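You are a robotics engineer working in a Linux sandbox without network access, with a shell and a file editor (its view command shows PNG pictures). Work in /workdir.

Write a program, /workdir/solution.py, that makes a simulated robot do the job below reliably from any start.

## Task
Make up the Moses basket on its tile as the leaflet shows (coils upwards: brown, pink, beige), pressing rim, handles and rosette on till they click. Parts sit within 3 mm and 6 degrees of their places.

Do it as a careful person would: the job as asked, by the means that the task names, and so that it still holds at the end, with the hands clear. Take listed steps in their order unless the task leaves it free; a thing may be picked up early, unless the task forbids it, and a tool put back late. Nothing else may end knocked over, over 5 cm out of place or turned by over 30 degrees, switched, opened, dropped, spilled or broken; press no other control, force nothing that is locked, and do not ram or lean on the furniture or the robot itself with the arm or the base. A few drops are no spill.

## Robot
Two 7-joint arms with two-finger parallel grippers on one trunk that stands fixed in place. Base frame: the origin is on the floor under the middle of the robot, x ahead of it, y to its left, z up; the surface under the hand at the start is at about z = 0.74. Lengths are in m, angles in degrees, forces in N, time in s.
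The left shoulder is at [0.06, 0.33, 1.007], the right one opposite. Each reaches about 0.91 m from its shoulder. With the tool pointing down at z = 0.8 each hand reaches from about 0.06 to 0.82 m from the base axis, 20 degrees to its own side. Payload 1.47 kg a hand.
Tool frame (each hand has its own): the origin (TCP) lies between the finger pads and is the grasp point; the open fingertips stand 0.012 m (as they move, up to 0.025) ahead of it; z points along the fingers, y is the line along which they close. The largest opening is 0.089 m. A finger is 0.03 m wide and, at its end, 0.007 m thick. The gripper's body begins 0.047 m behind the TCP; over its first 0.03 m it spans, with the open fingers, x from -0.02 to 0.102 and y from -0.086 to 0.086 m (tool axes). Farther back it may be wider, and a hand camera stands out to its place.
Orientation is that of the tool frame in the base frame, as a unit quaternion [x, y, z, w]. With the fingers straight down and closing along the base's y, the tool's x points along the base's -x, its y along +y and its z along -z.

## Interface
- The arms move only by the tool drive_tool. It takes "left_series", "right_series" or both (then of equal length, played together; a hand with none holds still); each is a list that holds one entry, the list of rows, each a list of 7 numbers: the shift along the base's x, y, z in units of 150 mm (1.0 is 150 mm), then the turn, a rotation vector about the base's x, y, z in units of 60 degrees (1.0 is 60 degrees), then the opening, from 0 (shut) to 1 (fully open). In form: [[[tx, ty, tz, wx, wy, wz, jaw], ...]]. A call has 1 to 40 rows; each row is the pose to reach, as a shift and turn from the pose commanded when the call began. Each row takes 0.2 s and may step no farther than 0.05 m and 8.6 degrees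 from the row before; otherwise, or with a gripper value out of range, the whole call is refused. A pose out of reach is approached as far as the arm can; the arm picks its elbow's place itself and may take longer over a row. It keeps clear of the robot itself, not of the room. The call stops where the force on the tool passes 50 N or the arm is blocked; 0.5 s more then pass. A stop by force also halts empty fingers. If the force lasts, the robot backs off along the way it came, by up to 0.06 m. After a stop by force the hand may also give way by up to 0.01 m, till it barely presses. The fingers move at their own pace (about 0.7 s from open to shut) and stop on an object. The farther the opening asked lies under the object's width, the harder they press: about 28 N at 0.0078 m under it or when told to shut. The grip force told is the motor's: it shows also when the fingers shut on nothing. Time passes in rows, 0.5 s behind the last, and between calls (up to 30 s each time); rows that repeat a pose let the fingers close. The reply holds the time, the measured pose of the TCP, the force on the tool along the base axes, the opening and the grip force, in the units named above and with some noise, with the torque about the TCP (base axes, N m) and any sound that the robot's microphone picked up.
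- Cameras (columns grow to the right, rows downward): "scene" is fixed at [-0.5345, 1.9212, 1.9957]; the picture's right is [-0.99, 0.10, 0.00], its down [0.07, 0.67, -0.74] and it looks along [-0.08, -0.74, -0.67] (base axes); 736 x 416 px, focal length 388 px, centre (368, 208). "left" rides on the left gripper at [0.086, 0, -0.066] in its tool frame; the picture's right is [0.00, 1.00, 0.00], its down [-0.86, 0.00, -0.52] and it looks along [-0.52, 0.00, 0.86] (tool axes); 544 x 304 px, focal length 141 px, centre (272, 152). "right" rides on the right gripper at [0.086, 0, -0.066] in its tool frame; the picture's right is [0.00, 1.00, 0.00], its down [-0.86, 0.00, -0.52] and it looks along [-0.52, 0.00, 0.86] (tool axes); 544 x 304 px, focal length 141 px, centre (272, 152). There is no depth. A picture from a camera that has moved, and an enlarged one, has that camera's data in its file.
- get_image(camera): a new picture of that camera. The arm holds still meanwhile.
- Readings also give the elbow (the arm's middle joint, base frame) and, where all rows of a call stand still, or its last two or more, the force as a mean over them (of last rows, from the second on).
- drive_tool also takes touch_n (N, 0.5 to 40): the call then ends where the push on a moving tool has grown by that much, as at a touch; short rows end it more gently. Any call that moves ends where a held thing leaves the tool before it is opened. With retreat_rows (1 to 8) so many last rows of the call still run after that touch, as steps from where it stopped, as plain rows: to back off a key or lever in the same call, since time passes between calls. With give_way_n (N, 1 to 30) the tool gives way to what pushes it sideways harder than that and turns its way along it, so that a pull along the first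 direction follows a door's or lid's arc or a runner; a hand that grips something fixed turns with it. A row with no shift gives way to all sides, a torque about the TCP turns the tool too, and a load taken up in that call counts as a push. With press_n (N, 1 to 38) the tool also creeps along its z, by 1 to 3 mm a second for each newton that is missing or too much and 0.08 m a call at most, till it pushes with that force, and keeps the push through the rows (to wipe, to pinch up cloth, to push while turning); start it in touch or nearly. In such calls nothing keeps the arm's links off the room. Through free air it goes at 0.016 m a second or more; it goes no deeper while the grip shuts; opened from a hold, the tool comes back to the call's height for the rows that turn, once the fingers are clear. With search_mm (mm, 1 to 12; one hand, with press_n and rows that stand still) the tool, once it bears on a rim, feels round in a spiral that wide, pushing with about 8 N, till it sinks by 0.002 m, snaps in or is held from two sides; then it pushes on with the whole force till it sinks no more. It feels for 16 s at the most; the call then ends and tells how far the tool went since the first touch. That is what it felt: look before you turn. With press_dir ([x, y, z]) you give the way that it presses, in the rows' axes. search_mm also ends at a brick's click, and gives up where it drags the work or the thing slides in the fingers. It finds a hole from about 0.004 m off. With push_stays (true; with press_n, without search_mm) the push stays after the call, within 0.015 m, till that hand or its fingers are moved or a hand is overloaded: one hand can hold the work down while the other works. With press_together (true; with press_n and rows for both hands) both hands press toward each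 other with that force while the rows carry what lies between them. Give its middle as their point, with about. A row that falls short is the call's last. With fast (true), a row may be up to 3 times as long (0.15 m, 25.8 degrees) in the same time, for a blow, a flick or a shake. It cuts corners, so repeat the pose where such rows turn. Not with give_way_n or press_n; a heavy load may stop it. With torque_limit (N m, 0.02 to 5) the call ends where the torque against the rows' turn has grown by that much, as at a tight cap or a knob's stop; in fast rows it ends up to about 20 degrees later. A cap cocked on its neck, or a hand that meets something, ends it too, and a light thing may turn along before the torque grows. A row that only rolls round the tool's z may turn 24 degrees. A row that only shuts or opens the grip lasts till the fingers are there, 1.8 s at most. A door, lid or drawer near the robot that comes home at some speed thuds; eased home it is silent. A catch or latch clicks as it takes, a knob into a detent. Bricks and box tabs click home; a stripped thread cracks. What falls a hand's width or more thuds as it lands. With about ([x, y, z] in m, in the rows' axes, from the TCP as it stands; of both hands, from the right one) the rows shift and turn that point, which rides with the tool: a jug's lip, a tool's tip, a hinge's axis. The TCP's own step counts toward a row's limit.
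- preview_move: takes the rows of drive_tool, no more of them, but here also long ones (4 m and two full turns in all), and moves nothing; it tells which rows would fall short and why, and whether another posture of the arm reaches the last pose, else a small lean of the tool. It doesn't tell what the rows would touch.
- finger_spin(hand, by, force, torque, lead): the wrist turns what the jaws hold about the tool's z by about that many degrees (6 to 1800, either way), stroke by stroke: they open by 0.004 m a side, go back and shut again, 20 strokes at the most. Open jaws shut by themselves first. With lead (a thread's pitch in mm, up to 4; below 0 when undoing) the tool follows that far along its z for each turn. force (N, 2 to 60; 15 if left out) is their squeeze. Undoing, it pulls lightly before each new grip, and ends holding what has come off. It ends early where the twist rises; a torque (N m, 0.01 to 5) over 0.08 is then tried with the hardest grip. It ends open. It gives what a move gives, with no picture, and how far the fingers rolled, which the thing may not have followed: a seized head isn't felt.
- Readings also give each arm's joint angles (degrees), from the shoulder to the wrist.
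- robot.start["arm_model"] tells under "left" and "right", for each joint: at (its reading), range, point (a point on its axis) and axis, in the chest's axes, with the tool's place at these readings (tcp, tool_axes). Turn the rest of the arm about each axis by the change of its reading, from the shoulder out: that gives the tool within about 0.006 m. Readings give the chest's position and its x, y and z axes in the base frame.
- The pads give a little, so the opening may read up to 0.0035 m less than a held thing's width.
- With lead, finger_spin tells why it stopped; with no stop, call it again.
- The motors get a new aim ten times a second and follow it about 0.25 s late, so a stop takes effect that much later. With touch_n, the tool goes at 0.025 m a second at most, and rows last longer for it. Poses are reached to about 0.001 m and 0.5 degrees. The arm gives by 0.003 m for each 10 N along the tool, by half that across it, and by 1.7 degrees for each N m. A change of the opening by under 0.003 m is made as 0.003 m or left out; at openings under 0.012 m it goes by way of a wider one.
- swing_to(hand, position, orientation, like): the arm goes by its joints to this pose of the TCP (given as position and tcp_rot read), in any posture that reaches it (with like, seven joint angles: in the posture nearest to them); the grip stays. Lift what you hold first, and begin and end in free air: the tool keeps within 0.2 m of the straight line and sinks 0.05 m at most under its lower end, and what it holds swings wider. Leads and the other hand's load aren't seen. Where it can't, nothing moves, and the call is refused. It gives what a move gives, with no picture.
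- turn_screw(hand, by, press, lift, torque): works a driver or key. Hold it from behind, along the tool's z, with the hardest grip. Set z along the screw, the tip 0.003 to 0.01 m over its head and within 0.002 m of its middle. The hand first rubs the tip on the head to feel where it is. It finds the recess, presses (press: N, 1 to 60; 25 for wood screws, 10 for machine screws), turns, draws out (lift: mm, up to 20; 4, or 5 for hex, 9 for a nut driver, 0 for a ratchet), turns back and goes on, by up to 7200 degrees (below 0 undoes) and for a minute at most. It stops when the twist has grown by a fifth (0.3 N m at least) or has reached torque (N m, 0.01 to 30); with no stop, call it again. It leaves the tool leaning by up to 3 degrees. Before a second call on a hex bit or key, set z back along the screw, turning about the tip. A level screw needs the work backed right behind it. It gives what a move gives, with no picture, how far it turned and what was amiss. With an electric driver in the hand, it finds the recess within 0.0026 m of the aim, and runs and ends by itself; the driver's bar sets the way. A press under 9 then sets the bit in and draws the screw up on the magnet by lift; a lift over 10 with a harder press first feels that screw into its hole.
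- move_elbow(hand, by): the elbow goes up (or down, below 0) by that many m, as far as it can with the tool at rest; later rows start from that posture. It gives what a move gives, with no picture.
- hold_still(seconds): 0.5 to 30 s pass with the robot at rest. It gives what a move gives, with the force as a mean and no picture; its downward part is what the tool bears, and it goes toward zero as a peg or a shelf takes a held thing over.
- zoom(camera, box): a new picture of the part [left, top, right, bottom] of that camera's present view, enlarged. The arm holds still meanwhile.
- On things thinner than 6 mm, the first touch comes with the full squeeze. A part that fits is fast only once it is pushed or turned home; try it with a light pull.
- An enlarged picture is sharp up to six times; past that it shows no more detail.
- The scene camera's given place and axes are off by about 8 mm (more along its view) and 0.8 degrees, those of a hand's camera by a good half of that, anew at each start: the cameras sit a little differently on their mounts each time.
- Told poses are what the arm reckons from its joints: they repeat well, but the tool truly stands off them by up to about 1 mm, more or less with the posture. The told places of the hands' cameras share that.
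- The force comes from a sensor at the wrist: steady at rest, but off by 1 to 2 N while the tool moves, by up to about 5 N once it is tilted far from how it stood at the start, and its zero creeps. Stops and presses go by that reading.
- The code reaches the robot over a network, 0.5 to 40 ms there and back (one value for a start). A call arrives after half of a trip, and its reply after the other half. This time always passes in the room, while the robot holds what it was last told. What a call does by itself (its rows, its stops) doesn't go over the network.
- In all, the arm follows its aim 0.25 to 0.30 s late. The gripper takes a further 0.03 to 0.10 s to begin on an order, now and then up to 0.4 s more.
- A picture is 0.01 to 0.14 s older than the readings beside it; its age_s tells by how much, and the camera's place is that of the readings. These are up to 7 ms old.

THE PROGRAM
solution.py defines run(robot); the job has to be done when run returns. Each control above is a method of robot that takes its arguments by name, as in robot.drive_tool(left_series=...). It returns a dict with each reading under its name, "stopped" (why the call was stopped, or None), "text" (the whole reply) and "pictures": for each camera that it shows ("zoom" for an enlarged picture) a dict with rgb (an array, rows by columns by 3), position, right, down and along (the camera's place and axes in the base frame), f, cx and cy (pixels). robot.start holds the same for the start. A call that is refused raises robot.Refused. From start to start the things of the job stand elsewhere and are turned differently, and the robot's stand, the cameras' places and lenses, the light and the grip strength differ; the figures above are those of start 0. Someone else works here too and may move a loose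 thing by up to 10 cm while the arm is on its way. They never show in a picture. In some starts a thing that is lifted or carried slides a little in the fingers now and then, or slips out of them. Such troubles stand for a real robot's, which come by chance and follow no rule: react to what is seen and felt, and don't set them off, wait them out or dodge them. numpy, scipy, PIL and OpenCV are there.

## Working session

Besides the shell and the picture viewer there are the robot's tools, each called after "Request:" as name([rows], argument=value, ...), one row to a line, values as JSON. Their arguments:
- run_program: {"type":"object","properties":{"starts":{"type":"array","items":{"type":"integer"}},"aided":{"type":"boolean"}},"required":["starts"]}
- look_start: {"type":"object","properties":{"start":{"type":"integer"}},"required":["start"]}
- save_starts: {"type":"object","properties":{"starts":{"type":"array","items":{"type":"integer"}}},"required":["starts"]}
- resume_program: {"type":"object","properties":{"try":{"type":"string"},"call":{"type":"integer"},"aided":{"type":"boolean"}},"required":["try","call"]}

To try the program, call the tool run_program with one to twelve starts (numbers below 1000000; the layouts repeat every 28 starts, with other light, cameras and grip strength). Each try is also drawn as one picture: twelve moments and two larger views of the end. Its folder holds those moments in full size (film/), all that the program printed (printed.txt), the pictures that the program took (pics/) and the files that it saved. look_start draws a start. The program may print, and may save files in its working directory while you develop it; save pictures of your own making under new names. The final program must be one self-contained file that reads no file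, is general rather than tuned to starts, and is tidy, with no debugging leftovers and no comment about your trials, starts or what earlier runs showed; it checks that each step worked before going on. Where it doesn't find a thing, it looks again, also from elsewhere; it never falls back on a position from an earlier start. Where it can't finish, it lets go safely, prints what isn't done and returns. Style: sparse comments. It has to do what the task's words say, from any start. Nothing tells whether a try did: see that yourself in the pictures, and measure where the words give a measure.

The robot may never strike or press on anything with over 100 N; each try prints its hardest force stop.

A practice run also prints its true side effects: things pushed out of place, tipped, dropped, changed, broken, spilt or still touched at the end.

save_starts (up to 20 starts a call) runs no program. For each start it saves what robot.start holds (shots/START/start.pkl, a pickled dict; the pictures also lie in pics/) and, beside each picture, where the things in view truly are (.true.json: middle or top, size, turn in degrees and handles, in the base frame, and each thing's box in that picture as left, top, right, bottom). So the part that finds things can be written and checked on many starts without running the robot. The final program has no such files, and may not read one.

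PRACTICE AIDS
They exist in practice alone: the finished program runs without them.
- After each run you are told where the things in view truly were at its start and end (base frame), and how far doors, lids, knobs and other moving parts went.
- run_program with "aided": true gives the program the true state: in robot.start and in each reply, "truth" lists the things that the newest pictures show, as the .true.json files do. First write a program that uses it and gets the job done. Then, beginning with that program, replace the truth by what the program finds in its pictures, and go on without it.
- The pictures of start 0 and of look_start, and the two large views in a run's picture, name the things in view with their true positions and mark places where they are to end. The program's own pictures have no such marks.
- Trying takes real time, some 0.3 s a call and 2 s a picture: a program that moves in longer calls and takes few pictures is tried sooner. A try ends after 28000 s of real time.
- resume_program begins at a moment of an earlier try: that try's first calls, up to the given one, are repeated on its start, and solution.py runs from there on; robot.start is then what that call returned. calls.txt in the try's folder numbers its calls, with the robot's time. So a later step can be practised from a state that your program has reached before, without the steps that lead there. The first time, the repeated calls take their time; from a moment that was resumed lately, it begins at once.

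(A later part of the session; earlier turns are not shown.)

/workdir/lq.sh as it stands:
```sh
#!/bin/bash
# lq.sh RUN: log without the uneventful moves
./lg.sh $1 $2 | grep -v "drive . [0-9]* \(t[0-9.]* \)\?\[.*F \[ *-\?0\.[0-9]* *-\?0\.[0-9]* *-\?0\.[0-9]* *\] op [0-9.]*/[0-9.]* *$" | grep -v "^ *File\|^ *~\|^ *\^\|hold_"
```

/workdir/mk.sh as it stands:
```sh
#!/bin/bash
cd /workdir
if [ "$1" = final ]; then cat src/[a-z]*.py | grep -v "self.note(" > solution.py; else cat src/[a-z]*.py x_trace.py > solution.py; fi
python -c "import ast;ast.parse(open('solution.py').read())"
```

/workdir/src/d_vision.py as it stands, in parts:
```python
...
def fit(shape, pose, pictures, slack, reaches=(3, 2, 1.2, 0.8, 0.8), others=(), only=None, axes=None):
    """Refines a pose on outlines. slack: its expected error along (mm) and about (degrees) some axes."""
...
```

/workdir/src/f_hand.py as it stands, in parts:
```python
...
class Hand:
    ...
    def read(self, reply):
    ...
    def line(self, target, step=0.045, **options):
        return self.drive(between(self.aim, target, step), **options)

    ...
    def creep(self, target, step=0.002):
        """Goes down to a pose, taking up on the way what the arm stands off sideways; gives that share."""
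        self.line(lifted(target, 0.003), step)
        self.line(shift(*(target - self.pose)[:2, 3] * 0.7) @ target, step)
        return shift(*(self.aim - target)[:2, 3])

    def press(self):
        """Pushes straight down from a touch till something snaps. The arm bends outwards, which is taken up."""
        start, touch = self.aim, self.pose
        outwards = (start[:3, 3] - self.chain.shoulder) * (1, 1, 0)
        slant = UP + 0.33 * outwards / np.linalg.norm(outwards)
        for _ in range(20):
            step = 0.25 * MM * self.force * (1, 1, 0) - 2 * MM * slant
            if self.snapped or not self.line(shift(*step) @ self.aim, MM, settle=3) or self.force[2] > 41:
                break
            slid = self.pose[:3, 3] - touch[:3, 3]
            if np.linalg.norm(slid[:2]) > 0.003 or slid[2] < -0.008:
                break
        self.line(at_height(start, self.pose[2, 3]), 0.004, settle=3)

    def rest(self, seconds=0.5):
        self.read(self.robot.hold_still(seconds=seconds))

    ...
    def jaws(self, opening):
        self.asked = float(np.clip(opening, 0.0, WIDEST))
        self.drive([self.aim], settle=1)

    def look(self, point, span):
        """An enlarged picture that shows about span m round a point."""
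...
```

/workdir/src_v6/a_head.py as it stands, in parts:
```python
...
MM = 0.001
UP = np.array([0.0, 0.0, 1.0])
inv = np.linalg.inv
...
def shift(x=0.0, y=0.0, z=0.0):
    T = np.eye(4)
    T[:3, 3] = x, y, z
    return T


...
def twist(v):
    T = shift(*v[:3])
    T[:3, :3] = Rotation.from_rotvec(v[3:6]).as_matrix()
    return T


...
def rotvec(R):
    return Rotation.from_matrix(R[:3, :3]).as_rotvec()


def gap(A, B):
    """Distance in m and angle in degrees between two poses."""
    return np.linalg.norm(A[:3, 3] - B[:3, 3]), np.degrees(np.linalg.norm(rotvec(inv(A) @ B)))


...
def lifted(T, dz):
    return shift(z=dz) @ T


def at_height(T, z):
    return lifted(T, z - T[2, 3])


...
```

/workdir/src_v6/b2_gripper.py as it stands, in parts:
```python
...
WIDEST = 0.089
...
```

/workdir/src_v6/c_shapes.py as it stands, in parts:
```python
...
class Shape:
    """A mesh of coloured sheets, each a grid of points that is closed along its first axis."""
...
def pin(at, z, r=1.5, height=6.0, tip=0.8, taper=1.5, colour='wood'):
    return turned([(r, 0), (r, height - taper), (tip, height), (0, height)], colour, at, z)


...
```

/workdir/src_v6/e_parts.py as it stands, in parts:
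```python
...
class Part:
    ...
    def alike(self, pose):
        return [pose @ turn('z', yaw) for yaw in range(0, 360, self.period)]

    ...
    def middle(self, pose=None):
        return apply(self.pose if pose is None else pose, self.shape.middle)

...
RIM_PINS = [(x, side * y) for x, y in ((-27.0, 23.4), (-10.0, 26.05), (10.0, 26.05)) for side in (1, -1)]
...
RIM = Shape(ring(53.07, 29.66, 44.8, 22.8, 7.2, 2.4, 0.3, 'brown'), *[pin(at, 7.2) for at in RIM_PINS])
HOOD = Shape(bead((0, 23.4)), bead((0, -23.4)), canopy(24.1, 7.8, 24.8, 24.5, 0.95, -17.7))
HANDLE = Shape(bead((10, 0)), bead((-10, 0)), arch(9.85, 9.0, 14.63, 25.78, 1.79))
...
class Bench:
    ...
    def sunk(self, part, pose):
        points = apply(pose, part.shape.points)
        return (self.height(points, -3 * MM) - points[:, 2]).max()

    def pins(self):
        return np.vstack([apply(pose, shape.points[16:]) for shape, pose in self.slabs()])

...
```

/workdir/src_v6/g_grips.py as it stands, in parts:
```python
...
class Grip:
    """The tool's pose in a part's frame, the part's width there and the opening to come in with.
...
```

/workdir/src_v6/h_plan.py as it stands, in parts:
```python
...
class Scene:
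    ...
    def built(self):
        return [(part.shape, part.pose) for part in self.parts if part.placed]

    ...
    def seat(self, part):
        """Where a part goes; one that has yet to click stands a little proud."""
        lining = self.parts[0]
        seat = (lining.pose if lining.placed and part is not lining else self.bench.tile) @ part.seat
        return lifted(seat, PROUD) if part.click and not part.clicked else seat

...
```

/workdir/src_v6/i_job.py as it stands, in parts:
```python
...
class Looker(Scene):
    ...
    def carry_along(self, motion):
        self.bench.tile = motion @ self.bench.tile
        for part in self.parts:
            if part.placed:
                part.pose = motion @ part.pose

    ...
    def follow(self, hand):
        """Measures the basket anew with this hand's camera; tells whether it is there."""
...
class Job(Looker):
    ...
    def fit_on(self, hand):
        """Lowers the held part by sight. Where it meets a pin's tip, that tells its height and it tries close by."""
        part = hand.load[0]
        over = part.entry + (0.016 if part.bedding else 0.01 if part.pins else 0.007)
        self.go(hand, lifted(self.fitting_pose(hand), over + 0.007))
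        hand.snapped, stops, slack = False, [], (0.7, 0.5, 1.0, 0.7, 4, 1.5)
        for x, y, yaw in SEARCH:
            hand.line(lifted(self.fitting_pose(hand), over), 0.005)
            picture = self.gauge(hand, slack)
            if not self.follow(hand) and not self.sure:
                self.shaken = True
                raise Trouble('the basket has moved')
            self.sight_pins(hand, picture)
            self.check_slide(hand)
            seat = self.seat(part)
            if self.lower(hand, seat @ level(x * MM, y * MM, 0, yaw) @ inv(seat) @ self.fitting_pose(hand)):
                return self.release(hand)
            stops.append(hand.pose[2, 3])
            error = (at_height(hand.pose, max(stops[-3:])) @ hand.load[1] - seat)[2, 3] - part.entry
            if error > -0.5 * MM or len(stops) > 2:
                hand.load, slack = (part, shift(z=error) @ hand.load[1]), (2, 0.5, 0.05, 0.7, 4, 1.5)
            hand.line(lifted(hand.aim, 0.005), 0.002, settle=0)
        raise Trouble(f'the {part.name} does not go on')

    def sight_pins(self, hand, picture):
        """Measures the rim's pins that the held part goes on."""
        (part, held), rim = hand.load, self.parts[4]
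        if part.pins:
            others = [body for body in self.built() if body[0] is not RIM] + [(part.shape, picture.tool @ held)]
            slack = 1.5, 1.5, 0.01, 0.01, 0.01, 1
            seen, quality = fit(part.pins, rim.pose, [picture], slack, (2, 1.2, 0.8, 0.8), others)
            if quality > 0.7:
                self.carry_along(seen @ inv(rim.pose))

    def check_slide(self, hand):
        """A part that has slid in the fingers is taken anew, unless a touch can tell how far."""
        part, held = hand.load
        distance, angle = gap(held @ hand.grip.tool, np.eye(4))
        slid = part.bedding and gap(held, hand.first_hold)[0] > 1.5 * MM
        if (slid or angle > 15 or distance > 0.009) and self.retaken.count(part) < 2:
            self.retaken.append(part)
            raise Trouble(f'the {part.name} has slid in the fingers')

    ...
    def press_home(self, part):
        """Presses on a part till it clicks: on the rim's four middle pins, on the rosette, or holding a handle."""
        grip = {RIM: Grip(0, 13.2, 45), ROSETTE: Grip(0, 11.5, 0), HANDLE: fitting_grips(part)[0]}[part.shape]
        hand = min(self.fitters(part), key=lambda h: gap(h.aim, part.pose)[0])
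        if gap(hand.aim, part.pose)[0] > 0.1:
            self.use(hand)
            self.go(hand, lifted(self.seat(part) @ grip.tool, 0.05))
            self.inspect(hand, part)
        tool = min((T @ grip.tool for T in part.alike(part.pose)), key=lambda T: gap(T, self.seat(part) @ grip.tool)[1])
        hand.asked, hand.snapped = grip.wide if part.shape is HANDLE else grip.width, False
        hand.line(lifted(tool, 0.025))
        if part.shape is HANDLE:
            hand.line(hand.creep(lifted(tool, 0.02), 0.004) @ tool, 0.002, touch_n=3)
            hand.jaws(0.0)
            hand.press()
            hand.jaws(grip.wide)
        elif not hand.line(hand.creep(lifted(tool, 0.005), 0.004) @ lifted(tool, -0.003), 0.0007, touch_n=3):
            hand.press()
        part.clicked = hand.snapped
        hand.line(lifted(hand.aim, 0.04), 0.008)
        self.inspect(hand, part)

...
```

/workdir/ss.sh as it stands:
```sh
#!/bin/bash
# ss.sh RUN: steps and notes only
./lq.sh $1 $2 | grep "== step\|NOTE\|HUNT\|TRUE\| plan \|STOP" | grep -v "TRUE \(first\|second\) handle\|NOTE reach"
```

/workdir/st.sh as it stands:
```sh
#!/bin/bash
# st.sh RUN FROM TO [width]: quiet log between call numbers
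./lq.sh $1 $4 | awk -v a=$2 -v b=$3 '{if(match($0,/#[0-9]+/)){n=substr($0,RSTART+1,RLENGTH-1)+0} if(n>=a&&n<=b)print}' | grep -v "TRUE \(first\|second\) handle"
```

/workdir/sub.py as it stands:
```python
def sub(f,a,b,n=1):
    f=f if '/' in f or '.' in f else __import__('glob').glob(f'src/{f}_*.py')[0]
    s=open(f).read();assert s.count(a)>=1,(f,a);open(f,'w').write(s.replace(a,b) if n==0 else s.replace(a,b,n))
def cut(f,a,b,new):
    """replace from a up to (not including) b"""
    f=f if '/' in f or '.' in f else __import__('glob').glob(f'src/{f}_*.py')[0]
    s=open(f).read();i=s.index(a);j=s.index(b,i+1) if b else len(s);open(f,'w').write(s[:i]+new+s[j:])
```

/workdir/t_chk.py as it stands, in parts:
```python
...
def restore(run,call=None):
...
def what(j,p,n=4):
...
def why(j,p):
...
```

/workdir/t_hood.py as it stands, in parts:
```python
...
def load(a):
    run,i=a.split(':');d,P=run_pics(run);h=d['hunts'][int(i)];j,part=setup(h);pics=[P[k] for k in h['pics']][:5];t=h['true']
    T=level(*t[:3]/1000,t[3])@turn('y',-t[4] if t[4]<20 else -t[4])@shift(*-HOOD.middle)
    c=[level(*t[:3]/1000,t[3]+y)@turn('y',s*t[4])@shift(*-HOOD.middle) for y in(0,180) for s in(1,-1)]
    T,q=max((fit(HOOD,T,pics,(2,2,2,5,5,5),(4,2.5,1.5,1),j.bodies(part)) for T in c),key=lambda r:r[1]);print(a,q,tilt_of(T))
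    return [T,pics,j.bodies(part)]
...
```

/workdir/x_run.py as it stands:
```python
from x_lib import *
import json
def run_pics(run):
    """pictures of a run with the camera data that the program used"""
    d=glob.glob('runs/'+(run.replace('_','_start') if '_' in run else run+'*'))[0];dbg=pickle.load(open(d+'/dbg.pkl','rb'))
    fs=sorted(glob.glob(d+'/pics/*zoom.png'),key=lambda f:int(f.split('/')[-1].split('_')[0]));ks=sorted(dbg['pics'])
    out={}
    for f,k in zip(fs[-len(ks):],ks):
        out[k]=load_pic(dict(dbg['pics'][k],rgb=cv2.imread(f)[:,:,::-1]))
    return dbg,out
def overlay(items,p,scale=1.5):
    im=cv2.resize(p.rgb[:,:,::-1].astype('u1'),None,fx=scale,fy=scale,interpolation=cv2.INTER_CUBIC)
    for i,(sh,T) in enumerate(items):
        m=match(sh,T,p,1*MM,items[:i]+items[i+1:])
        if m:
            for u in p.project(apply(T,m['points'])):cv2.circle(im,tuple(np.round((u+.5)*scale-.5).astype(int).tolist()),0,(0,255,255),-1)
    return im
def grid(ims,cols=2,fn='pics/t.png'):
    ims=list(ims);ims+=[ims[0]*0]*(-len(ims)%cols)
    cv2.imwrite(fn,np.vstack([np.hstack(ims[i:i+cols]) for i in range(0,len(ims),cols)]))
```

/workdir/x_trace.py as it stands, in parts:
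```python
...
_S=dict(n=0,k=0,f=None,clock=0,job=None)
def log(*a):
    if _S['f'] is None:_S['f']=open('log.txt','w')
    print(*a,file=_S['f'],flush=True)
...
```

```bash
cd /workdir && cat mkr.py; cat > e_press.py <<'E'
def _press(s,rot_gain,pos_gain,top=30):
    start,touch=s.aim,s.pose
    outwards=(start[:3,3]-s.chain.shoulder)*(1,1,0);slant=UP+0.33*outwards/np.linalg.norm(outwards)
    out=[]
    for _ in range(20):
        step=0.25*MM*s.force*(1,1,0)-2*MM*slant+pos_gain*(touch-s.pose)[:3,3]*(1,1,0)
        aim=shift(*step)@s.aim
        aim[:3,:3]=twist(np.r_[0,0,0,rot_gain*rotvec(touch@inv(s.pose))])[:3,:3]@aim[:3,:3]
        ok=s.line(aim,MM,settle=3);slid=s.pose[:3,3]-touch[:3,3]
        log('   P',(slid*1000).round(1),'rot',np.degrees(rotvec(s.pose@inv(touch))).round(1),'F',s.force.round(1),'T',np.round(s.reply[s.side+'_ft_torque'],2),'op %.1f'%(s.opening*1000),'snap'*s.snapped)
        if not ok or s.force[2]>top or np.linalg.norm(slid[:2])>0.003 or slid[2]<-0.008:break
    s.line(at_height(start,s.pose[2,3]),0.004,settle=3)
def experiment(j):
    part=j.parts[4];hand=j.hands[0];_S['part']='rim'
    for width,dx,rg,pg in((45,0,0,0),(45,0,1,0),(45,0,1,.5),(44,0,1,0),(44,1.5,1,0),(44,-1.5,1,0),(45,1.5,1,0),(45,-1.5,1,0)):
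        part.clicked=True;part.pose=j.seat(part)
        tool=shift(dx*MM)@part.pose@Grip(0,13.2,width).tool
        hand.asked=width*MM;hand.line(lifted(tool,.025))
        hand.line(hand.creep(lifted(tool,0.006),0.004)@lifted(tool,-0.003),0.0007,touch_n=3)
        L=_S.get('true',{}).get('pinned rim')
        log('== TRY',width,dx,rg,pg,'touch',hand.pose[:3,3]*1000,'true rim',L)
        _press(hand,rg,pg)
        hand.line(lifted(hand.aim,.04),.008);hand.jaws(WIDEST);j.follow(hand)
E
python mkr.py 034_41 226 1 e_press.py
```

```text
"""python mkr.py TRY CALL [number of parts] [experiment file]: solution.py that resumes from a checkpoint"""
import sys,glob,pickle,base64,os
os.system('./mk.sh')
d=pickle.load(open(glob.glob('runs/'+(sys.argv[1].replace('_','_start') if '_' in sys.argv[1] else sys.argv[1]+'*')+'/dbg.pkl')[0],'rb'));c=int(sys.argv[2])
with open('solution.py','a') as f:
    f.write('\nRESUME=(%d,%r,%d)\n'%(c,base64.b64encode(d['checks'][c]),int(sys.argv[3]) if len(sys.argv)>3 else 99))
    if len(sys.argv)>4:f.write(open(sys.argv[4]).read())
```

Request:
resume_program(try="034_start41", call=226, aided=true)

```text
start 41: the program ran to its end; ended at 659 s after 149 calls; force stops 0; side effects: none; picture: runs/038_start41/film.png
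truly, at the start (base frame, m): hessian lining middle [0.599, 0.284, 0.768], turned -177.0 degrees; brown twine coil middle [0.552, -0.222, 0.753], turned 42.0 degrees; pink twine coil middle [0.675, 0.095, 0.753], turned -90.0 degrees; beige twine coil middle [0.67, -0.255, 0.753], turned -90.0 degrees; oval mattress middle [0.758, 0.027, 0.758], turned -138.0 degrees; gingham quilt middle [0.709, -0.143, 0.753], turned -28.0 degrees; gingham hood middle [0.629, -0.355, 0.765], turned -104.0 degrees; pinned rim middle [0.797, -0.147, 0.756], turned -82.0 degrees; twine handle middle [0.41, -0.079, 0.743], turned -142.0 degrees; twine handle middle [0.526, -0.327, 0.75], turned -6.0 degrees; small marble tile middle [0.6, -0.08, 0.756], turned -90.0 degrees; green project board middle [0.685, -0.08, 0.747], turned -90.0 degrees
truly, at the end (base frame, m): hessian lining middle [0.6, -0.079, 0.778], turned 90.0 degrees; brown twine coil middle [0.6, -0.079, 0.768], turned -90.0 degrees; pink twine coil middle [0.6, -0.079, 0.777], turned 90.0 degrees; beige twine coil middle [0.599, -0.079, 0.786], turned 90.0 degrees; oval mattress middle [0.758, 0.027, 0.758], turned -138.0 degrees; gingham quilt middle [0.709, -0.143, 0.753], turned -28.0 degrees; gingham hood middle [0.629, -0.355, 0.765], turned -104.0 degrees; pinned rim middle [0.6, -0.079, 0.798], turned -91.0 degrees; twine handle middle [0.41, -0.079, 0.743], turned -142.0 degrees; twine handle middle [0.525, -0.327, 0.749], turned -16.0 degrees; ribbon rosette middle [0.678, 0.258, 0.755], turned -97.0 degrees; small marble tile middle [0.6, -0.079, 0.756], turned -90.0 degrees; green project board middle [0.685, -0.08, 0.747], turned -90.0 degrees; moses leaflet middle [0.948, -0.08, 0.873], turned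 -90.0 degrees
```

```bash
cd /workdir && grep -E "^   P|TRY|TRUE" runs/038_start41/log.txt | sed -E 's/ +/ /g' | awk '/TRY/{n=0;print;next} /TRUE/{print;next} {n++; if(n%2==1||/snap/&&!s){print}; if(/snap/)s=1}' | cut -c1-150
```

```text
== TRY 45 0 0 0 touch [599.1 -78.8 829.8] true rim [599. -79. 799. -91. 0.]
 P [ 0. 0.1 -0.1] rot [ 0. -0. -0.1] F [0.5 0.5 3.1] T [-0.15 0.03 0.02] op 45.1 
 P [ 0.1 0.3 -0.3] rot [ 0.2 -0.2 -0.1] F [-0.2 0. 8.5] T [-0.21 0.08 0.01] op 46.1 
 TRUE pink twine coil [601. -79. 777. 90. 0.]
 P [-1.7 0.1 -1.5] rot [ 0.2 -0.2 -0.1] F [-1.4 0.4 11.9] T [-0.2 0.03 0.02] op 46.3 
== TRY 45 0 1 0 touch [600.7 -77. 829.9] true rim [601. -79. 799. -91. 0.]
 P [ 0. 0.1 -0.1] rot [ 0.1 -0.1 -0. ] F [0.2 1.1 2.8] T [-0.22 -0.01 0.03] op 44.9 
 P [ 0.2 0.3 -0.3] rot [ 0.2 -0. -0.1] F [-0.4 0.2 8.3] T [-0.24 0. 0.02] op 45.1 
 P [ 0. 0.3 -0.5] rot [ 0.1 -0.1 -0.1] F [ 0.3 0.6 12.3] T [-0.24 -0.09 0.03] op 45.6 
 P [ 0. 0.5 -1. ] rot [-0.2 0. 0.2] F [-0.1 0.2 16.7] T [-0.23 -0.05 0.02] op 46.1 
 P [ 0. 0.4 -1.2] rot [ 0.3 -0.2 -0.2] F [-1.6 -1. 21.9] T [-0.28 -0.02 0.02] op 46.8 
 P [-0.2 0.3 -2.3] rot [-0.3 -0.3 0.1] F [ 0. -0.6 25.4] T [-0.2 -0.02 0.02] op 47.3 snap
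 P [ 0. 0. -2.4] rot [-0. -0.2 0.1] F [-1. 0. 31.] T [-0.24 0.04 0.04] op 48.0 snap
== TRY 45 0 1 0.5 touch [600.8 -77.6 828.7] true rim [601. -79. 798. -91. 0.]
 P [-0.1 -0.1 -0.1] rot [ 0.1 -0.1 -0. ] F [0.2 1.7 2.5] T [-0.15 -0.06 0.02] op 44.4 snap
 P [-0.2 0. -0.3] rot [ 0.1 -0.2 -0. ] F [-1.1 -0.4 8.2] T [-0.21 0.03 0.04] op 44.9 snap
 P [-0.2 0. -0.7] rot [-0.1 -0.2 -0. ] F [-0.5 0.4 12.7] T [-0.22 -0.08 0.03] op 45.6 snap
 P [ 0.1 0. -0.8] rot [-0.1 0.1 -0.1] F [-0.1 -0.1 17.1] T [-0.24 0.02 0.03] op 46.1 snap
 P [-0.2 -0.1 -1. ] rot [ 0.3 -0.2 -0.1] F [-1.2 0.1 21.9] T [-0.29 0.04 0.02] op 46.8 snap
 P [-0.3 0.4 -1.3] rot [-0.1 -0.2 -0.1] F [-1.2 0.2 26.6] T [-0.22 -0.04 0.02] op 47.3 snap
 P [ 0.1 0.4 -1.5] rot [ 0.1 -0.1 0.2] F [-1.4 -0.3 32.4] T [-0.23 -0.02 -0.1 ] op 48.0 snap
== TRY 44 0 1 0 touch [601.6 -78.3 828.5] true rim [601. -79. 798. -91. 0.]
 P [-0.7 0.1 0.1] rot [-0. -0.2 -0. ] F [0.9 0.6 2.6] T [-0.17 0.02 0.03] op 44.4 snap
 P [-0.5 0.2 -0.1] rot [ 0.1 -0.1 -0. ] F [-0.3 -0.1 8. ] T [-0.23 -0.04 0.03] op 44.9 snap
 P [ 0.8 0.3 -0.9] rot [ 0.2 -0.2 0.2] F [ 1.9 1. 11. ] T [-0.16 -0.14 0.01] op 44.4 snap
 P [ 3.1 0.4 -2.4] rot [ 0.2 -0.2 -0. ] F [ 4.1 0.2 12.5] T [-0.23 -0.42 0.04] op 45.1 snap
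== TRY 44 1.5 1 0 touch [600.9 -77.1 828.9] true rim [600. -78. 798. -91. 0.]
 P [ 0. 0. -0.1] rot [-0. -0.3 -0.1] F [0.4 1.1 2.5] T [-0.21 -0.01 0.03] op 44.4 snap
 P [ 0.3 0. -0.3] rot [ 0.1 -0.1 -0.1] F [-0.3 0.3 7.9] T [-0.24 0.02 0.04] op 44.9 snap
 P [ 1.5 -0.1 -1.4] rot [ 0.2 -0.2 0.2] F [ 1.6 0. 10.9] T [-0.21 -0.13 0.04] op 44.9 snap
 P [ 3.5 -0.3 -3.1] rot [ 0.1 -0.4 -0. ] F [ 4.1 1.2 12. ] T [-0.18 -0.38 0. ] op 45.6 snap
== TRY 44 -1.5 1 0 touch [597.8 -77.3 828.9] true rim [599. -78. 798. -91. 0.]
 P [-0.2 -0.1 0. ] rot [ 0.1 -0.1 -0. ] F [0.9 1.9 2.6] T [-0.17 0.02 0.02] op 43.9 snap
 P [-0.3 -0.1 -0.3] rot [ 0.1 -0.2 -0. ] F [-0.3 -0.1 8.2] T [-0.2 0.08 0.03] op 44.4 snap
 P [-0.4 0. -0.5] rot [-0.1 -0.2 -0. ] F [-0.3 0.2 12. ] T [-0.17 0.04 0.03] op 44.9 snap
 P [-0.6 0.2 -0.9] rot [-0.1 -0.1 0.2] F [ 0. -0.4 16.5] T [-0.17 -0.02 -0.07] op 45.6 snap
 P [-0.9 0.3 -1.2] rot [-0.1 -0.4 -0. ] F [-0.8 0. 21.8] T [-0.23 -0.02 0.1 ] op 46.1 snap
 P [-1. 0.2 -1.6] rot [ 0.3 -0.3 -0. ] F [-0.4 0.4 26.6] T [-0.21 -0.15 0.04] op 46.8 snap
 P [-0.5 0.4 -1.7] rot [ 0. 0.2 -0.1] F [-0.6 -0.5 30.3] T [-0.19 -0.21 0.04] op 46.8 snap
== TRY 45 1.5 1 0 touch [601.8 -77.3 828.6] true rim [600. -79. 798. -91. 0.]
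 P [-0.1 0. -0.1] rot [-0.1 -0.1 -0. ] F [0.3 0.5 2.6] T [-0.13 -0.02 0.03] op 45.1 snap
 P [ 0. -0.1 -0.3] rot [ 0.2 -0. 0. ] F [0.2 0.8 7.5] T [-0.12 0.02 0.02] op 45.6 snap
 P [-0.1 0. -0.5] rot [-0.1 -0.2 -0. ] F [-0.4 -0.2 13. ] T [-0.14 0.05 0.03] op 46.1 snap
 P [ 0.3 0.1 -0.7] rot [0.1 0.1 0. ] F [ 0.5 1. 16.1] T [-0.17 -0.04 0.02] op 46.3 snap
 P [ 0.5 0.1 -1. ] rot [ 0.2 -0. 0. ] F [-0.4 0.3 21.6] T [-0.2 0.09 0.03] op 47.3 snap
 P [ 0.1 -0.1 -1. ] rot [ 0.2 -0.3 0.2] F [-0.1 -0.7 26.4] T [-0.18 0.12 -0.13] op 47.3 snap
 P [ 0.5 0.1 -1.4] rot [-0.1 -0.1 -0. ] F [-0.1 0.1 31.2] T [-0.25 0.26 0.03] op 48.0 snap
== TRY 45 -1.5 1 0 touch [598.1 -78.4 828.6] true rim [600. -79. 798. -91. 0.]
 P [-0.3 0. -0.1] rot [ 0.1 -0.2 -0. ] F [0.6 0.4 2.5] T [-0.1 -0.09 0.03] op 44.9 snap
 P [-0.4 0.1 -0.3] rot [-0.1 -0.2 0. ] F [-0.2 0.6 7.5] T [-0.13 -0.08 0.02] op 44.9 snap
 P [-0.2 0.2 -0.5] rot [-0.2 -0.2 0. ] F [-1.1 -0.2 13.4] T [-0.17 -0.07 0.02] op 45.6 snap
 P [-0.6 0.1 -0.7] rot [ 0.2 -0.2 -0. ] F [-0.6 0.6 16.9] T [-0.16 -0.14 0.03] op 46.1 snap
 P [-0.5 0.2 -1. ] rot [-0. -0.3 0. ] F [-1.2 -0.5 21.9] T [-0.17 -0.06 0.03] op 46.3 snap
 P [-0.7 0.3 -1.4] rot [ 0.1 -0.1 -0. ] F [-0.1 0.3 26.4] T [-0.18 -0.19 0.02] op 47.3 snap
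 P [-1. 0.3 -1.6] rot [ 0.1 -0.2 -0. ] F [-1.1 -0.4 30.4] T [-0.21 -0.2 0.03] op 47.5 snap
```

```bash
cd /workdir && python - <<'E'
s=open('e_press.py').read()
s=s[:s.index('def experiment')]+'''def experiment(j):
    part=j.parts[4];hand=j.hands[0];_S['part']='rim'
    part.pose=j.seat(part)
    for side in(1,-1):
        hand.asked=.06;hand.line(lifted(part.pose@Grip(0,13.2,60).tool,.02));hand.rest()
        for s in(-1,0,1,2,3,4,5,6,7,8):
            tool=shift(side*(hand.opening/2+(s-26.05)*MM))@part.pose@Grip(0,13.2,60).tool
            hand.line(hand.creep(lifted(tool,0.003),0.004)@lifted(tool,-0.004),0.0005,touch_n=1.5)
            off=(hand.pose-part.pose)[0,3]*side*1000
            log('== PROBE',side,s,'s %.1f'%(off+26.05-hand.opening*500),'z %.1f'%((hand.pose-tool)[2,3]*1000),hand.force,'op %.1f'%(hand.opening*1000),'rim %.1f'%(part.pose[0,3]*1000),_S.get('true',{}).get('pinned rim')[:2])
            hand.line(lifted(hand.aim,.004),.004,settle=0)
        hand.line(lifted(hand.aim,.04),.008)
'''
open('e_probe.py','w').write(s)
E
python mkr.py 034_41 226 1 e_probe.py
```

```text
(no output)
```

Request:
resume_program(try="034_start41", call=226, aided=true)

```text
start 41: the program ran to its end; ended at 534 s after 86 calls; force stops 0; side effects: none; picture: runs/039_start41/film.png
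truly, at the start (base frame, m): hessian lining middle [0.599, 0.284, 0.768], turned -177.0 degrees; brown twine coil middle [0.552, -0.222, 0.753], turned 42.0 degrees; pink twine coil middle [0.675, 0.095, 0.753], turned -90.0 degrees; beige twine coil middle [0.67, -0.255, 0.753], turned -90.0 degrees; oval mattress middle [0.758, 0.027, 0.758], turned -138.0 degrees; gingham quilt middle [0.709, -0.143, 0.753], turned -28.0 degrees; gingham hood middle [0.629, -0.355, 0.765], turned -104.0 degrees; pinned rim middle [0.797, -0.147, 0.756], turned -82.0 degrees; twine handle middle [0.41, -0.079, 0.743], turned -142.0 degrees; twine handle middle [0.526, -0.327, 0.75], turned -6.0 degrees; small marble tile middle [0.6, -0.08, 0.756], turned -90.0 degrees; green project board middle [0.685, -0.08, 0.747], turned -90.0 degrees
truly, at the end (base frame, m): hessian lining middle [0.6, -0.079, 0.778], turned 89.0 degrees; brown twine coil middle [0.6, -0.079, 0.768], turned -91.0 degrees; pink twine coil middle [0.6, -0.08, 0.777], turned 89.0 degrees; beige twine coil middle [0.599, -0.079, 0.786], turned 89.0 degrees; oval mattress middle [0.758, 0.027, 0.758], turned -138.0 degrees; gingham quilt middle [0.709, -0.143, 0.753], turned -28.0 degrees; pinned rim middle [0.6, -0.079, 0.799], turned -91.0 degrees; twine handle middle [0.41, -0.079, 0.743], turned -142.0 degrees; small marble tile middle [0.6, -0.08, 0.756], turned -90.0 degrees; green project board middle [0.685, -0.08, 0.747], turned -90.0 degrees; moses leaflet middle [0.948, -0.08, 0.873], turned -90.0 degrees
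```

```bash
cd /workdir && f=$(ls -td runs/*_start41 | head -1); echo $f; grep -E "PROBE|TRUE|Error" $f/log.txt | sed -E 's/ +/ /g' | cut -c1-150
```

```text
runs/039_start41
== PROBE 1 -1 s -0.4 z -2.2 [-0.1 1. -0.2] op 60.0 rim 599.1 [600. -79.]
== PROBE 1 0 s -0.5 z -3.2 [ 0. 1.1 -0.3] op 60.0 rim 599.1 [600. -79.]
== PROBE 1 1 s 0.7 z -1.6 [-0.5 1.4 -0.2] op 60.0 rim 599.1 [600. -79.]
== PROBE 1 2 s 2.0 z -0.3 [-0.4 1.2 0.8] op 60.0 rim 599.1 [600. -79.]
== PROBE 1 3 s 3.0 z 0.2 [-0.3 1.3 0.2] op 60.0 rim 599.1 [600. -79.]
== PROBE 1 4 s 3.6 z -0.1 [-0.1 0.9 0.4] op 60.0 rim 599.1 [600. -79.]
== PROBE 1 5 s 5.4 z 0.2 [-0.3 1. 0.4] op 60.0 rim 599.1 [600. -79.]
== PROBE 1 6 s 6.3 z 0.1 [0. 1.1 0.4] op 60.0 rim 599.1 [601. -79.]
== PROBE 1 7 s 7.3 z 0.4 [-0.2 1.1 0.2] op 60.0 rim 599.1 [600. -79.]
== PROBE 1 8 s 7.5 z 0.1 [-0.2 1. 0.2] op 60.0 rim 599.1 [600. -79.]
== PROBE -1 -1 s -1.1 z -0.4 [0.2 1.1 0.3] op 60.0 rim 599.1 [600. -79.]
== PROBE -1 0 s 0.1 z -0.0 [-0.2 0.6 0.4] op 60.0 rim 599.1 [600. -79.]
== PROBE -1 1 s 0.7 z 0.2 [-0.2 0.8 0.3] op 60.0 rim 599.1 [600. -79.]
== PROBE -1 2 s 2.4 z 0.3 [0.1 0.9 0.1] op 60.0 rim 599.1 [600. -79.]
== PROBE -1 3 s 2.6 z -0.0 [0.1 0.8 0.7] op 60.0 rim 599.1 [599. -79.]
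== PROBE -1 4 s 4.3 z 0.3 [0.1 0.9 0.2] op 60.0 rim 599.1 [599. -79.]
== PROBE -1 5 s 5.5 z -0.0 [-0.3 0.9 0.7] op 60.0 rim 599.1 [599. -79.]
== PROBE -1 6 s 6.3 z 0.2 [-0.4 0.9 0.7] op 60.0 rim 599.1 [599. -79.]
== PROBE -1 7 s 6.6 z -0.1 [ 0. 1. -0.5] op 60.0 rim 599.1 [600. -79.]
== PROBE -1 8 s 8.2 z -4.3 [-0.1 0.8 0. ] op 60.0 rim 599.1 [600. -79.]
```

```bash
cd /workdir; python - <<'E'
from sub import *
cut('f','''        for _ in range(20):
            step = 0.25''','''        self.line(at_height(start, self.pose[2, 3])''','''        for _ in range(20):
            slid = self.pose[:3, 3] - touch[:3, 3]
            if self.snapped or self.force[2] > 41 or np.linalg.norm(slid[:2]) > 0.0025 or slid[2] < -0.008:
                break
            step = (0.25 * MM * self.force - 0.5 * slid) * (1, 1, 0) - 2 * MM * slant
            if not self.line(shift(*step) @ self.aim, MM, settle=3):
                break
''')
cut('i','    def sight_pins(','    def check_slide','''    def sight_pins(self, pins, picture, held=()):
        """Measures some of the rim's pins."""
        rim, slack = self.parts[4], (1.5, 1.5, 0.01, 0.01, 0.01, 1)
        others = [body for body in self.built() if body[0] is not RIM] + list(held)
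        seen, quality = fit(pins, rim.pose, [picture], slack, (2, 1.2, 0.8, 0.8), others)
        if quality > 0.7:
            self.carry_along(seen @ inv(rim.pose))

''')
sub('i','''            self.sight_pins(hand, picture)
''','''            if part.pins:
                self.sight_pins(part.pins, picture, [(part.shape, picture.tool @ hand.load[1])])
''')
sub('i','''        tool = min((T @ grip.tool for T in part.alike(part.pose)), key=lambda T: gap(T, self.seat(part) @ grip.tool)[1])
        hand.asked, hand.snapped = grip.wide if part.shape is HANDLE else grip.width, False
        hand.line(lifted(tool, 0.025))
''','''        hand.asked, hand.snapped = grip.wide if part.shape is HANDLE else grip.width, False
        hand.line(lifted(part.pose @ grip.tool, 0.025))
        if part.shape is RIM:
            self.sight_pins(MIDDLE_PINS, hand.look(part.middle(), 0.08))
        tool = part.pose @ grip.tool
''')
sub('e','''HOOD = Shape(''','''MIDDLE_PINS = Shape(*[pin(at, 7.2) for at in RIM_PINS[2:6]])
HOOD = Shape(''')
E
grep -n "\.pose = \|\.pose, " src/i_job.py | cut -c1-170; for f in runs/0{29,31,33,34}_start*/log.txt; do awk -v f=${f:5:12} '/NOTE DROP/{d=NR} /^  (take|hand_over|fit_on|lay_down|put_back)/{c=$1} /slipped out/{ if(NR-d>6||!d){print f,c,$0; w=1}} w&&/HUNT/{print "      ",$0; w=0}' $f; done | sed -E 's/ +/ /g; s/NOTE TROUBLE the//; s/HUNT.*true/ ->/' | paste - - | cut -c1-150
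```

```text
49:            part.pose = hand.pose @ held
156:            part.pose, part.lost = pose, pose is None
204:                part.pose = part.nearest(pose, part.pose)
243:        part.pose, part.lost = part.nearest(pose, self.seat(part)), False
247:            part.pose = self.seat(part)
285:                part.pose = motion @ part.pose
350:            part.pose = lifted(part.pose, max(self.bench.sunk(part, part.pose), 0))
355:            hand, part.pose, grip, ready = way
377:        quality, pose = self.refine(part, part.pose, pictures[1:])
381:        part.pose = part.nearest(self.refine(part, pose, pictures)[1], part.pose)
433:            part.pose = lifted(part.pose, error)
474:        part.pose, hand.load, self.failed = hand.pose @ held, None, []
492:        part.pose = pose
537:                part.pose = motion @ part.pose
542:        off, lowest = self.off_seat(part), apply(part.pose, part.shape.points)[:, 2].min() - self.bench.tile[2, 3]
565:        points = apply(part.pose, [(x * MM, y * MM, part.shape.high[2]) for x, y in COAXING])
610:            part.pose = seen if quality > 0.7 else pose
651:            error = (at_height(hand.pose, max(stops[-3:])) @ hand.load[1] - seat)[2, 3] - part.entry
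661:        seen, quality = fit(pins, rim.pose, [picture], slack, (2, 1.2, 0.8, 0.8), others)
699:        part.pose = self.seat(part)
744:        part.pose, part.placed = pose if good and part.bedding else seat, True
029_start0/l fit_on  brown coil slipped out	  -> [ 542. -194. 780. 104. 40.]
029_start0/l lay_down  brown coil slipped out	  -> [ 579. -228. 763. 96. 1.]
029_start0/l fit_on  hood slipped out	  -> [ 661. -103. 760. 90. 126.]
029_start0/l take  hood slipped out	  -> [ 663. -103. 760. 89. 126.]
029_start10/ lay_down  quilt slipped out	  -> [ 735. -185. 753. 3. 0.]
029_start12/ fit_on  beige coil slipped out	  -> [601. 20. 786. 89. 0.]
029_start12/ fit_on  quilt slipped out	  -> [ 634. -149. 753. -146. 0.]
029_start25/ hand_over  second handle slipped out	  -> [ 378. -226. 743. -130. 97.]
031_start0/l fit_on  lining slipped out	  -> [ 480. 24. 768. -121. 0.]
031_start0/l lay_down  first handle slipped out	  -> [ 502. -278. 752. 56. 97.]
031_start17/ take  pink coil slipped out	  -> [625. 145. 753. -90. 0.]
031_start18/ hand_over  first handle slipped out	  -> [468. 95. 747. -25. 103.]
033_start27/ fit_on  beige coil slipped out	  -> [ 540. -125. 770. -90. 19.]
033_start27/ fit_on  mattress slipped out	  -> [636. 31. 764. -8. 9.]
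033_start27/ hand_over  first handle slipped out	  -> [433. 161. 754. -37. 0.]
033_start27/ hand_over  first handle slipped out	  -> [ 348. -145. 743. 45. 97.]
033_start3/l lay_down  lining slipped out	  -> [529. 35. 780. 109. 5.]
034_start34/ lay_down  quilt slipped out	  -> [ 700. -119. 753. 59. 0.]
034_start34/ put_back  hood slipped out	  -> [ 677. -310. 762. 42. 99.]
034_start34/ take  rosette slipped out	  -> [ 753. 378. 755. -149. 0.]
034_start35/ fit_on  lining slipped out	  -> [537. 197. 768. -92. 0.]
034_start38/ hand_over  second handle slipped out	  -> [ 454. -113. 743. 166. 97.]
034_start49/ take  quilt slipped out	  -> [758. -20. 753. 67. 0.]
034_start49/ hand_over  first handle slipped out	  -> [398. -96. 743. 85. 97.]
034_start52/ take  lining slipped out	  -> [494. 79. 768. 75. 0.]
```

```bash
cd /workdir && ./ss.sh 034_52 | awk '/== step first handle/{f=1} f' | head -24 | cut -c1-200; echo ......; ./ss.sh 034_49 | awk '/== step second handle/{f=1} f' | head -24 | cut -c1-200
```

```text
== step first handle #632
 plan first handle (523.0 243.7 755.4 y167.1 t103.8) ('left', 'pitch', 0.0, 'width 28.2', True)
 NOTE DROP first handle (576.2 -127.6 822.1 y-89.5 t0.2)
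 NOTE TROUBLE the first handle slipped out
== step first handle #665
 HUNT first handle (588.8 -135.1 764.9 y-39.7 t97.4) [ 597.53 -124.55 763.14] true [ 598. -125. 762. 140. 97.]
 plan first handle (588.8 -135.1 764.9 y-39.7 t97.4) None
 NOTE TROUBLE the first handle lay where it could not be gripped
== step first handle #694
 HUNT first handle (591.1 -144.9 765.3 y-36.8 t98.1) [ 599.28 -133.95 763.34] true [ 599. -135. 762. 143. 97.]
 plan first handle (591.1 -144.9 765.3 y-36.8 t98.1) None
 NOTE TROUBLE the first handle lay where it could not be gripped
== step first handle #719
 HUNT first handle (592.3 -132.0 765.3 y-17.8 t98.3) [ 596.49 -119.02 763.36] true [ 596. -120. 762. 162. 97.]
 plan first handle (592.3 -132.0 765.3 y-17.8 t98.3) None
 NOTE TROUBLE the first handle lay where it could not be gripped
== step first handle #745
 HUNT first handle (595.7 -140.7 764.7 y-12.9 t97.5) [ 598.7 -127.41 762.96] true [ 599. -128. 762. 167. 97.]
 plan first handle (595.7 -140.7 764.7 y-12.9 t97.5) None
 NOTE TROUBLE the first handle lay where it could not be gripped
== step first handle #773
 HUNT first handle (598.1 -149.6 763.9 y-9.5 t94.6) [ 600.32 -136.05 762.76] true [ 600. -137. 762. 170. 94.]
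 plan first handle (598.1 -149.6 763.9 y-9.5 t94.6) None
 NOTE TROUBLE the first handle lay where it could not be gripped
......
== step second handle #649
 plan second handle (511.8 -55.2 765.3 y157.0 t98.0) None
 NOTE TROUBLE the second handle lay where it could not be gripped
== step second handle #656
 HUNT second handle False False true [ 534. -40. 800. -115. 107.]
 HUNT second handle False False true [ 534. -40. 800. -115. 107.]
 NOTE TROUBLE the second handle was not found
== step second handle #713
 HUNT second handle False False true [ 534. -40. 800. -115. 107.]
 NOTE TROUBLE the second handle was not found
== step second handle #759
 HUNT second handle False False true [ 534. -40. 800. -115. 107.]
 NOTE TROUBLE the second handle was not found
== step second handle #805
 HUNT second handle False False true [ 534. -40. 800. -115. 107.]
 NOTE TROUBLE the second handle was not found
== step second handle #851
 HUNT second handle False False true [ 534. -40. 800. -115. 107.]
 NOTE TROUBLE the second handle was not found
== step second handle #897
 HUNT second handle False False true [ 534. -40. 800. -115. 107.]
 NOTE TROUBLE the second handle was not found
== step second handle #943
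 HUNT second handle False False true [ 534. -40. 800. -115. 107.]
```

```bash
cd /workdir && ./ss.sh 034_49 | awk '/== step hood/{f=1} f' | head -30 | cut -c1-170; cat > /tmp/a.py <<'E'
import sys;sys.path.insert(0,'/workdir')
from t_chk import *
d=pickle.load(open('runs/034_start52/dbg.pkl','rb'))
for c in (694,719,745,773):
    h=[h for h in d['hunts'] if h['pics'] and h['pics'][-1]<=c and h['part']=='first handle']
    j,K=restore('034_52',c);p=K['first handle'];p.pose=h[-1]['found']
    p.pose=lifted(p.pose,max(j.bench.sunk(p,p.pose),0))
    print(c,(p.middle()*1000).round(1),why(j,p),what(j,p))
E
python /tmp/a.py | grep -v "fit[0-9]"; ./st.sh 034_52 665 720 | grep -A12 " push " | cut -c1-150 | head -30
```

```text
== step hood #385
 plan hood (661.7 -357.7 751.5 y-62.0 t4.3) ('right', 'pitch', 0.0, 'width 55.0', True)
 NOTE DROP hood (642.3 -293.8 789.3 y-67.9 t3.3)
 NOTE TROUBLE the hood slipped out
== step hood #402
 HUNT hood (663.1 -356.2 749.0 y-63.2 t4.1) [ 657.72 -346.32 764.61] true [ 657. -346. 765. -64. 4.]
 plan hood (663.1 -356.2 751.3 y-63.2 t4.1) ('right', 'pitch', 0.0, 'width 55.0', True)
 NOTE short 5.3 of 6.0 off [-0.16 0.19] | true [-0.2 1. 5.9] y0 t4
 NOTE short 5.5 of 6.0 off [0.44 0.07] | true [0.8 0. 5.9] y0 t4
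 NOTE short 5.4 of 6.0 off [-0.53 -0.2 ] | true [-0.2 1. 5.9] y0 t4
 NOTE short 0.4 of 6.0 off [ 0.7 -0.23] | true [ 0.8 -1. 0.9] y0 t4
 NOTE seated hood [-0.05 -0.11 0. ] [ 0.01 -0. 0.09] 0.9607843137254902 0.8986175115207373 | true [ 0.8 -1. 0.9] y0 t4
== step first handle #459
 plan first handle (507.9 -275.0 755.3 y47.0 t98.0) ('right', 'pitch', 0.0, 'width 28.2', True)
 #474 788.7s drive r 30 [ 452.4 -136.3 806.1] F [-1. -0.1 -0.7] op 25.7/0.0 STOP stopped in row 21 (right hand): the held thing left the tool; the commanded pose is now t
 NOTE TROUBLE the first handle slipped out
== step first handle #474
 HUNT first handle (412.3 -97.5 746.2 y-95.1 t99.1) [398.73 -96.25 744.01] true [398. -96. 743. 85. 97.]
 plan first handle (412.3 -97.5 746.8 y-95.1 t99.1) ('left', 'pitch', 0.0, 'width 28.2', True)
 NOTE DROP first handle (542.9 -30.4 814.6 y-104.5 t8.9)
 NOTE TROUBLE the first handle slipped out
== step first handle #527
 HUNT first handle False False true [ 522. -34. 810. -117. 31.]
 HUNT first handle (410.8 1.5 746.4 y-47.3 t98.6) [400.79 -7.78 744.3 ] true [399. -8. 743. -48. 97.]
 plan first handle (410.8 1.5 746.6 y-47.3 t98.6) ('left', 'pitch', 0.0, 'width 28.2', True)
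 NOTE short 2.9 of 4.7 off [-0.02 -0.04] | true [-1. -0.1 5.6] y1 t2
 NOTE short -0.5 of 4.7 off [-0.23 -0.2 ] | true [-1. -0.1 1.6] y1 t2
 TRUE gingham hood [549. 9. 815. -89. 4.]
 NOTE seated first handle [-0.43 -0.28 0. ] [-0. -0. 0.6] 0.8198757763975155 0.7987421383647799 | true [ 0.5 -0.1 0.6] y1 t0
== step second handle #649
694 [ 597.5 -124.5  763.1] [((8, 'things', 'own'), 28), ((28, 'things'), 28)] ['push [ -0. -20.] (3s)', 'push [ -9. -34.] (3s)', 'push [-13. -48.] (1s)', 'right pitch 0 width 28 ready True right 2 (0s)']
719 [ 599.3 -133.9  763.3] [((8, 'things', 'own'), 28), ((28, 'things'), 28)] ['push [ 0. 20.] (3s)', 'push [-13.  48.] (3s)', 'right pitch 0 width 28 ready False right 0 (0s)']
745 [ 596.5 -119.   763.4] [((8, 'things', 'own'), 28), ((28, 'things'), 28)] ['push [ -0. -20.] (3s)', 'push [ -0. -20.] (3s)', 'push [-10. -17.] (2s)', 'push [10. 17.] (2s)']
773 [ 598.7 -127.4  763. ] [((8, 'things', 'own'), 28), ((28, 'things'), 28)] ['push [ -0. -20.] (3s)', 'push [ -9. -34.] (3s)', 'push [-13. -48.] (1s)', 'right pitch 0 width 28 ready True right 2 (0s)']
 push first handle #688
 #693 1145.4s drive r 9 t6 [ 599.4 -119.3 787.1] F [-0.4 0.6 2.3] op 0.0/21.3 
 NOTE TROUBLE the first handle lay where it could not be gripped
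== step first handle #694
 hunt first handle [ 597.53 -144.55 763.14] #694
 fit392 check_tile (550.3 -128.6 759.5 y-89.9 t0.0) d [ 0.59 -0.35 0. ] [-0. -0. -0.63] q 0.94
 fit393 on_seat (576.5 -128.2 800.4 y-86.0 t0.0) d [ 0.51 -0.15 -0. ] [-0. 0. 3.32] q 0.20
 fit394 trace (591.1 -144.8 765.5 y143.4 t99.7) d [ 0.73 1. -0.02] [ 2.13 -4.19 -0.06] q 0.73
 fit395 trace (591.2 -144.8 765.5 y143.3 t100.0) d [-0.88 -3. 0.46] [ -9.19 3.23 -14.45] q 0.73
 fit396 trace (596.0 -125.4 763.1 y6.3 t87.8) d [ 0.35 -0.07 0.78] [-4.67 -3.26 2.16] q 0.20
 fit397 trace (591.5 -149.5 766.5 y168.7 t102.1) d [1.39 2.46 0.93] [ 6.18 -2.92 6.86] q 0.26
 fit398 trace (608.6 -139.3 763.1 y-106.7 t87.4) d [-0.79 -0.4 0.03] [-6.17 1.21 10.68] q 0.24
 fit399 trace (599.9 -126.0 760.1 y-11.5 t73.5) d [-0.64 -1.9 1.45] [-6.68 -0.56 7.35] q 0.26
--
 push first handle #713
 NOTE TROUBLE the first handle lay where it could not be gripped
== step first handle #719
 hunt first handle [ 599.28 -113.95 763.34] #719
```

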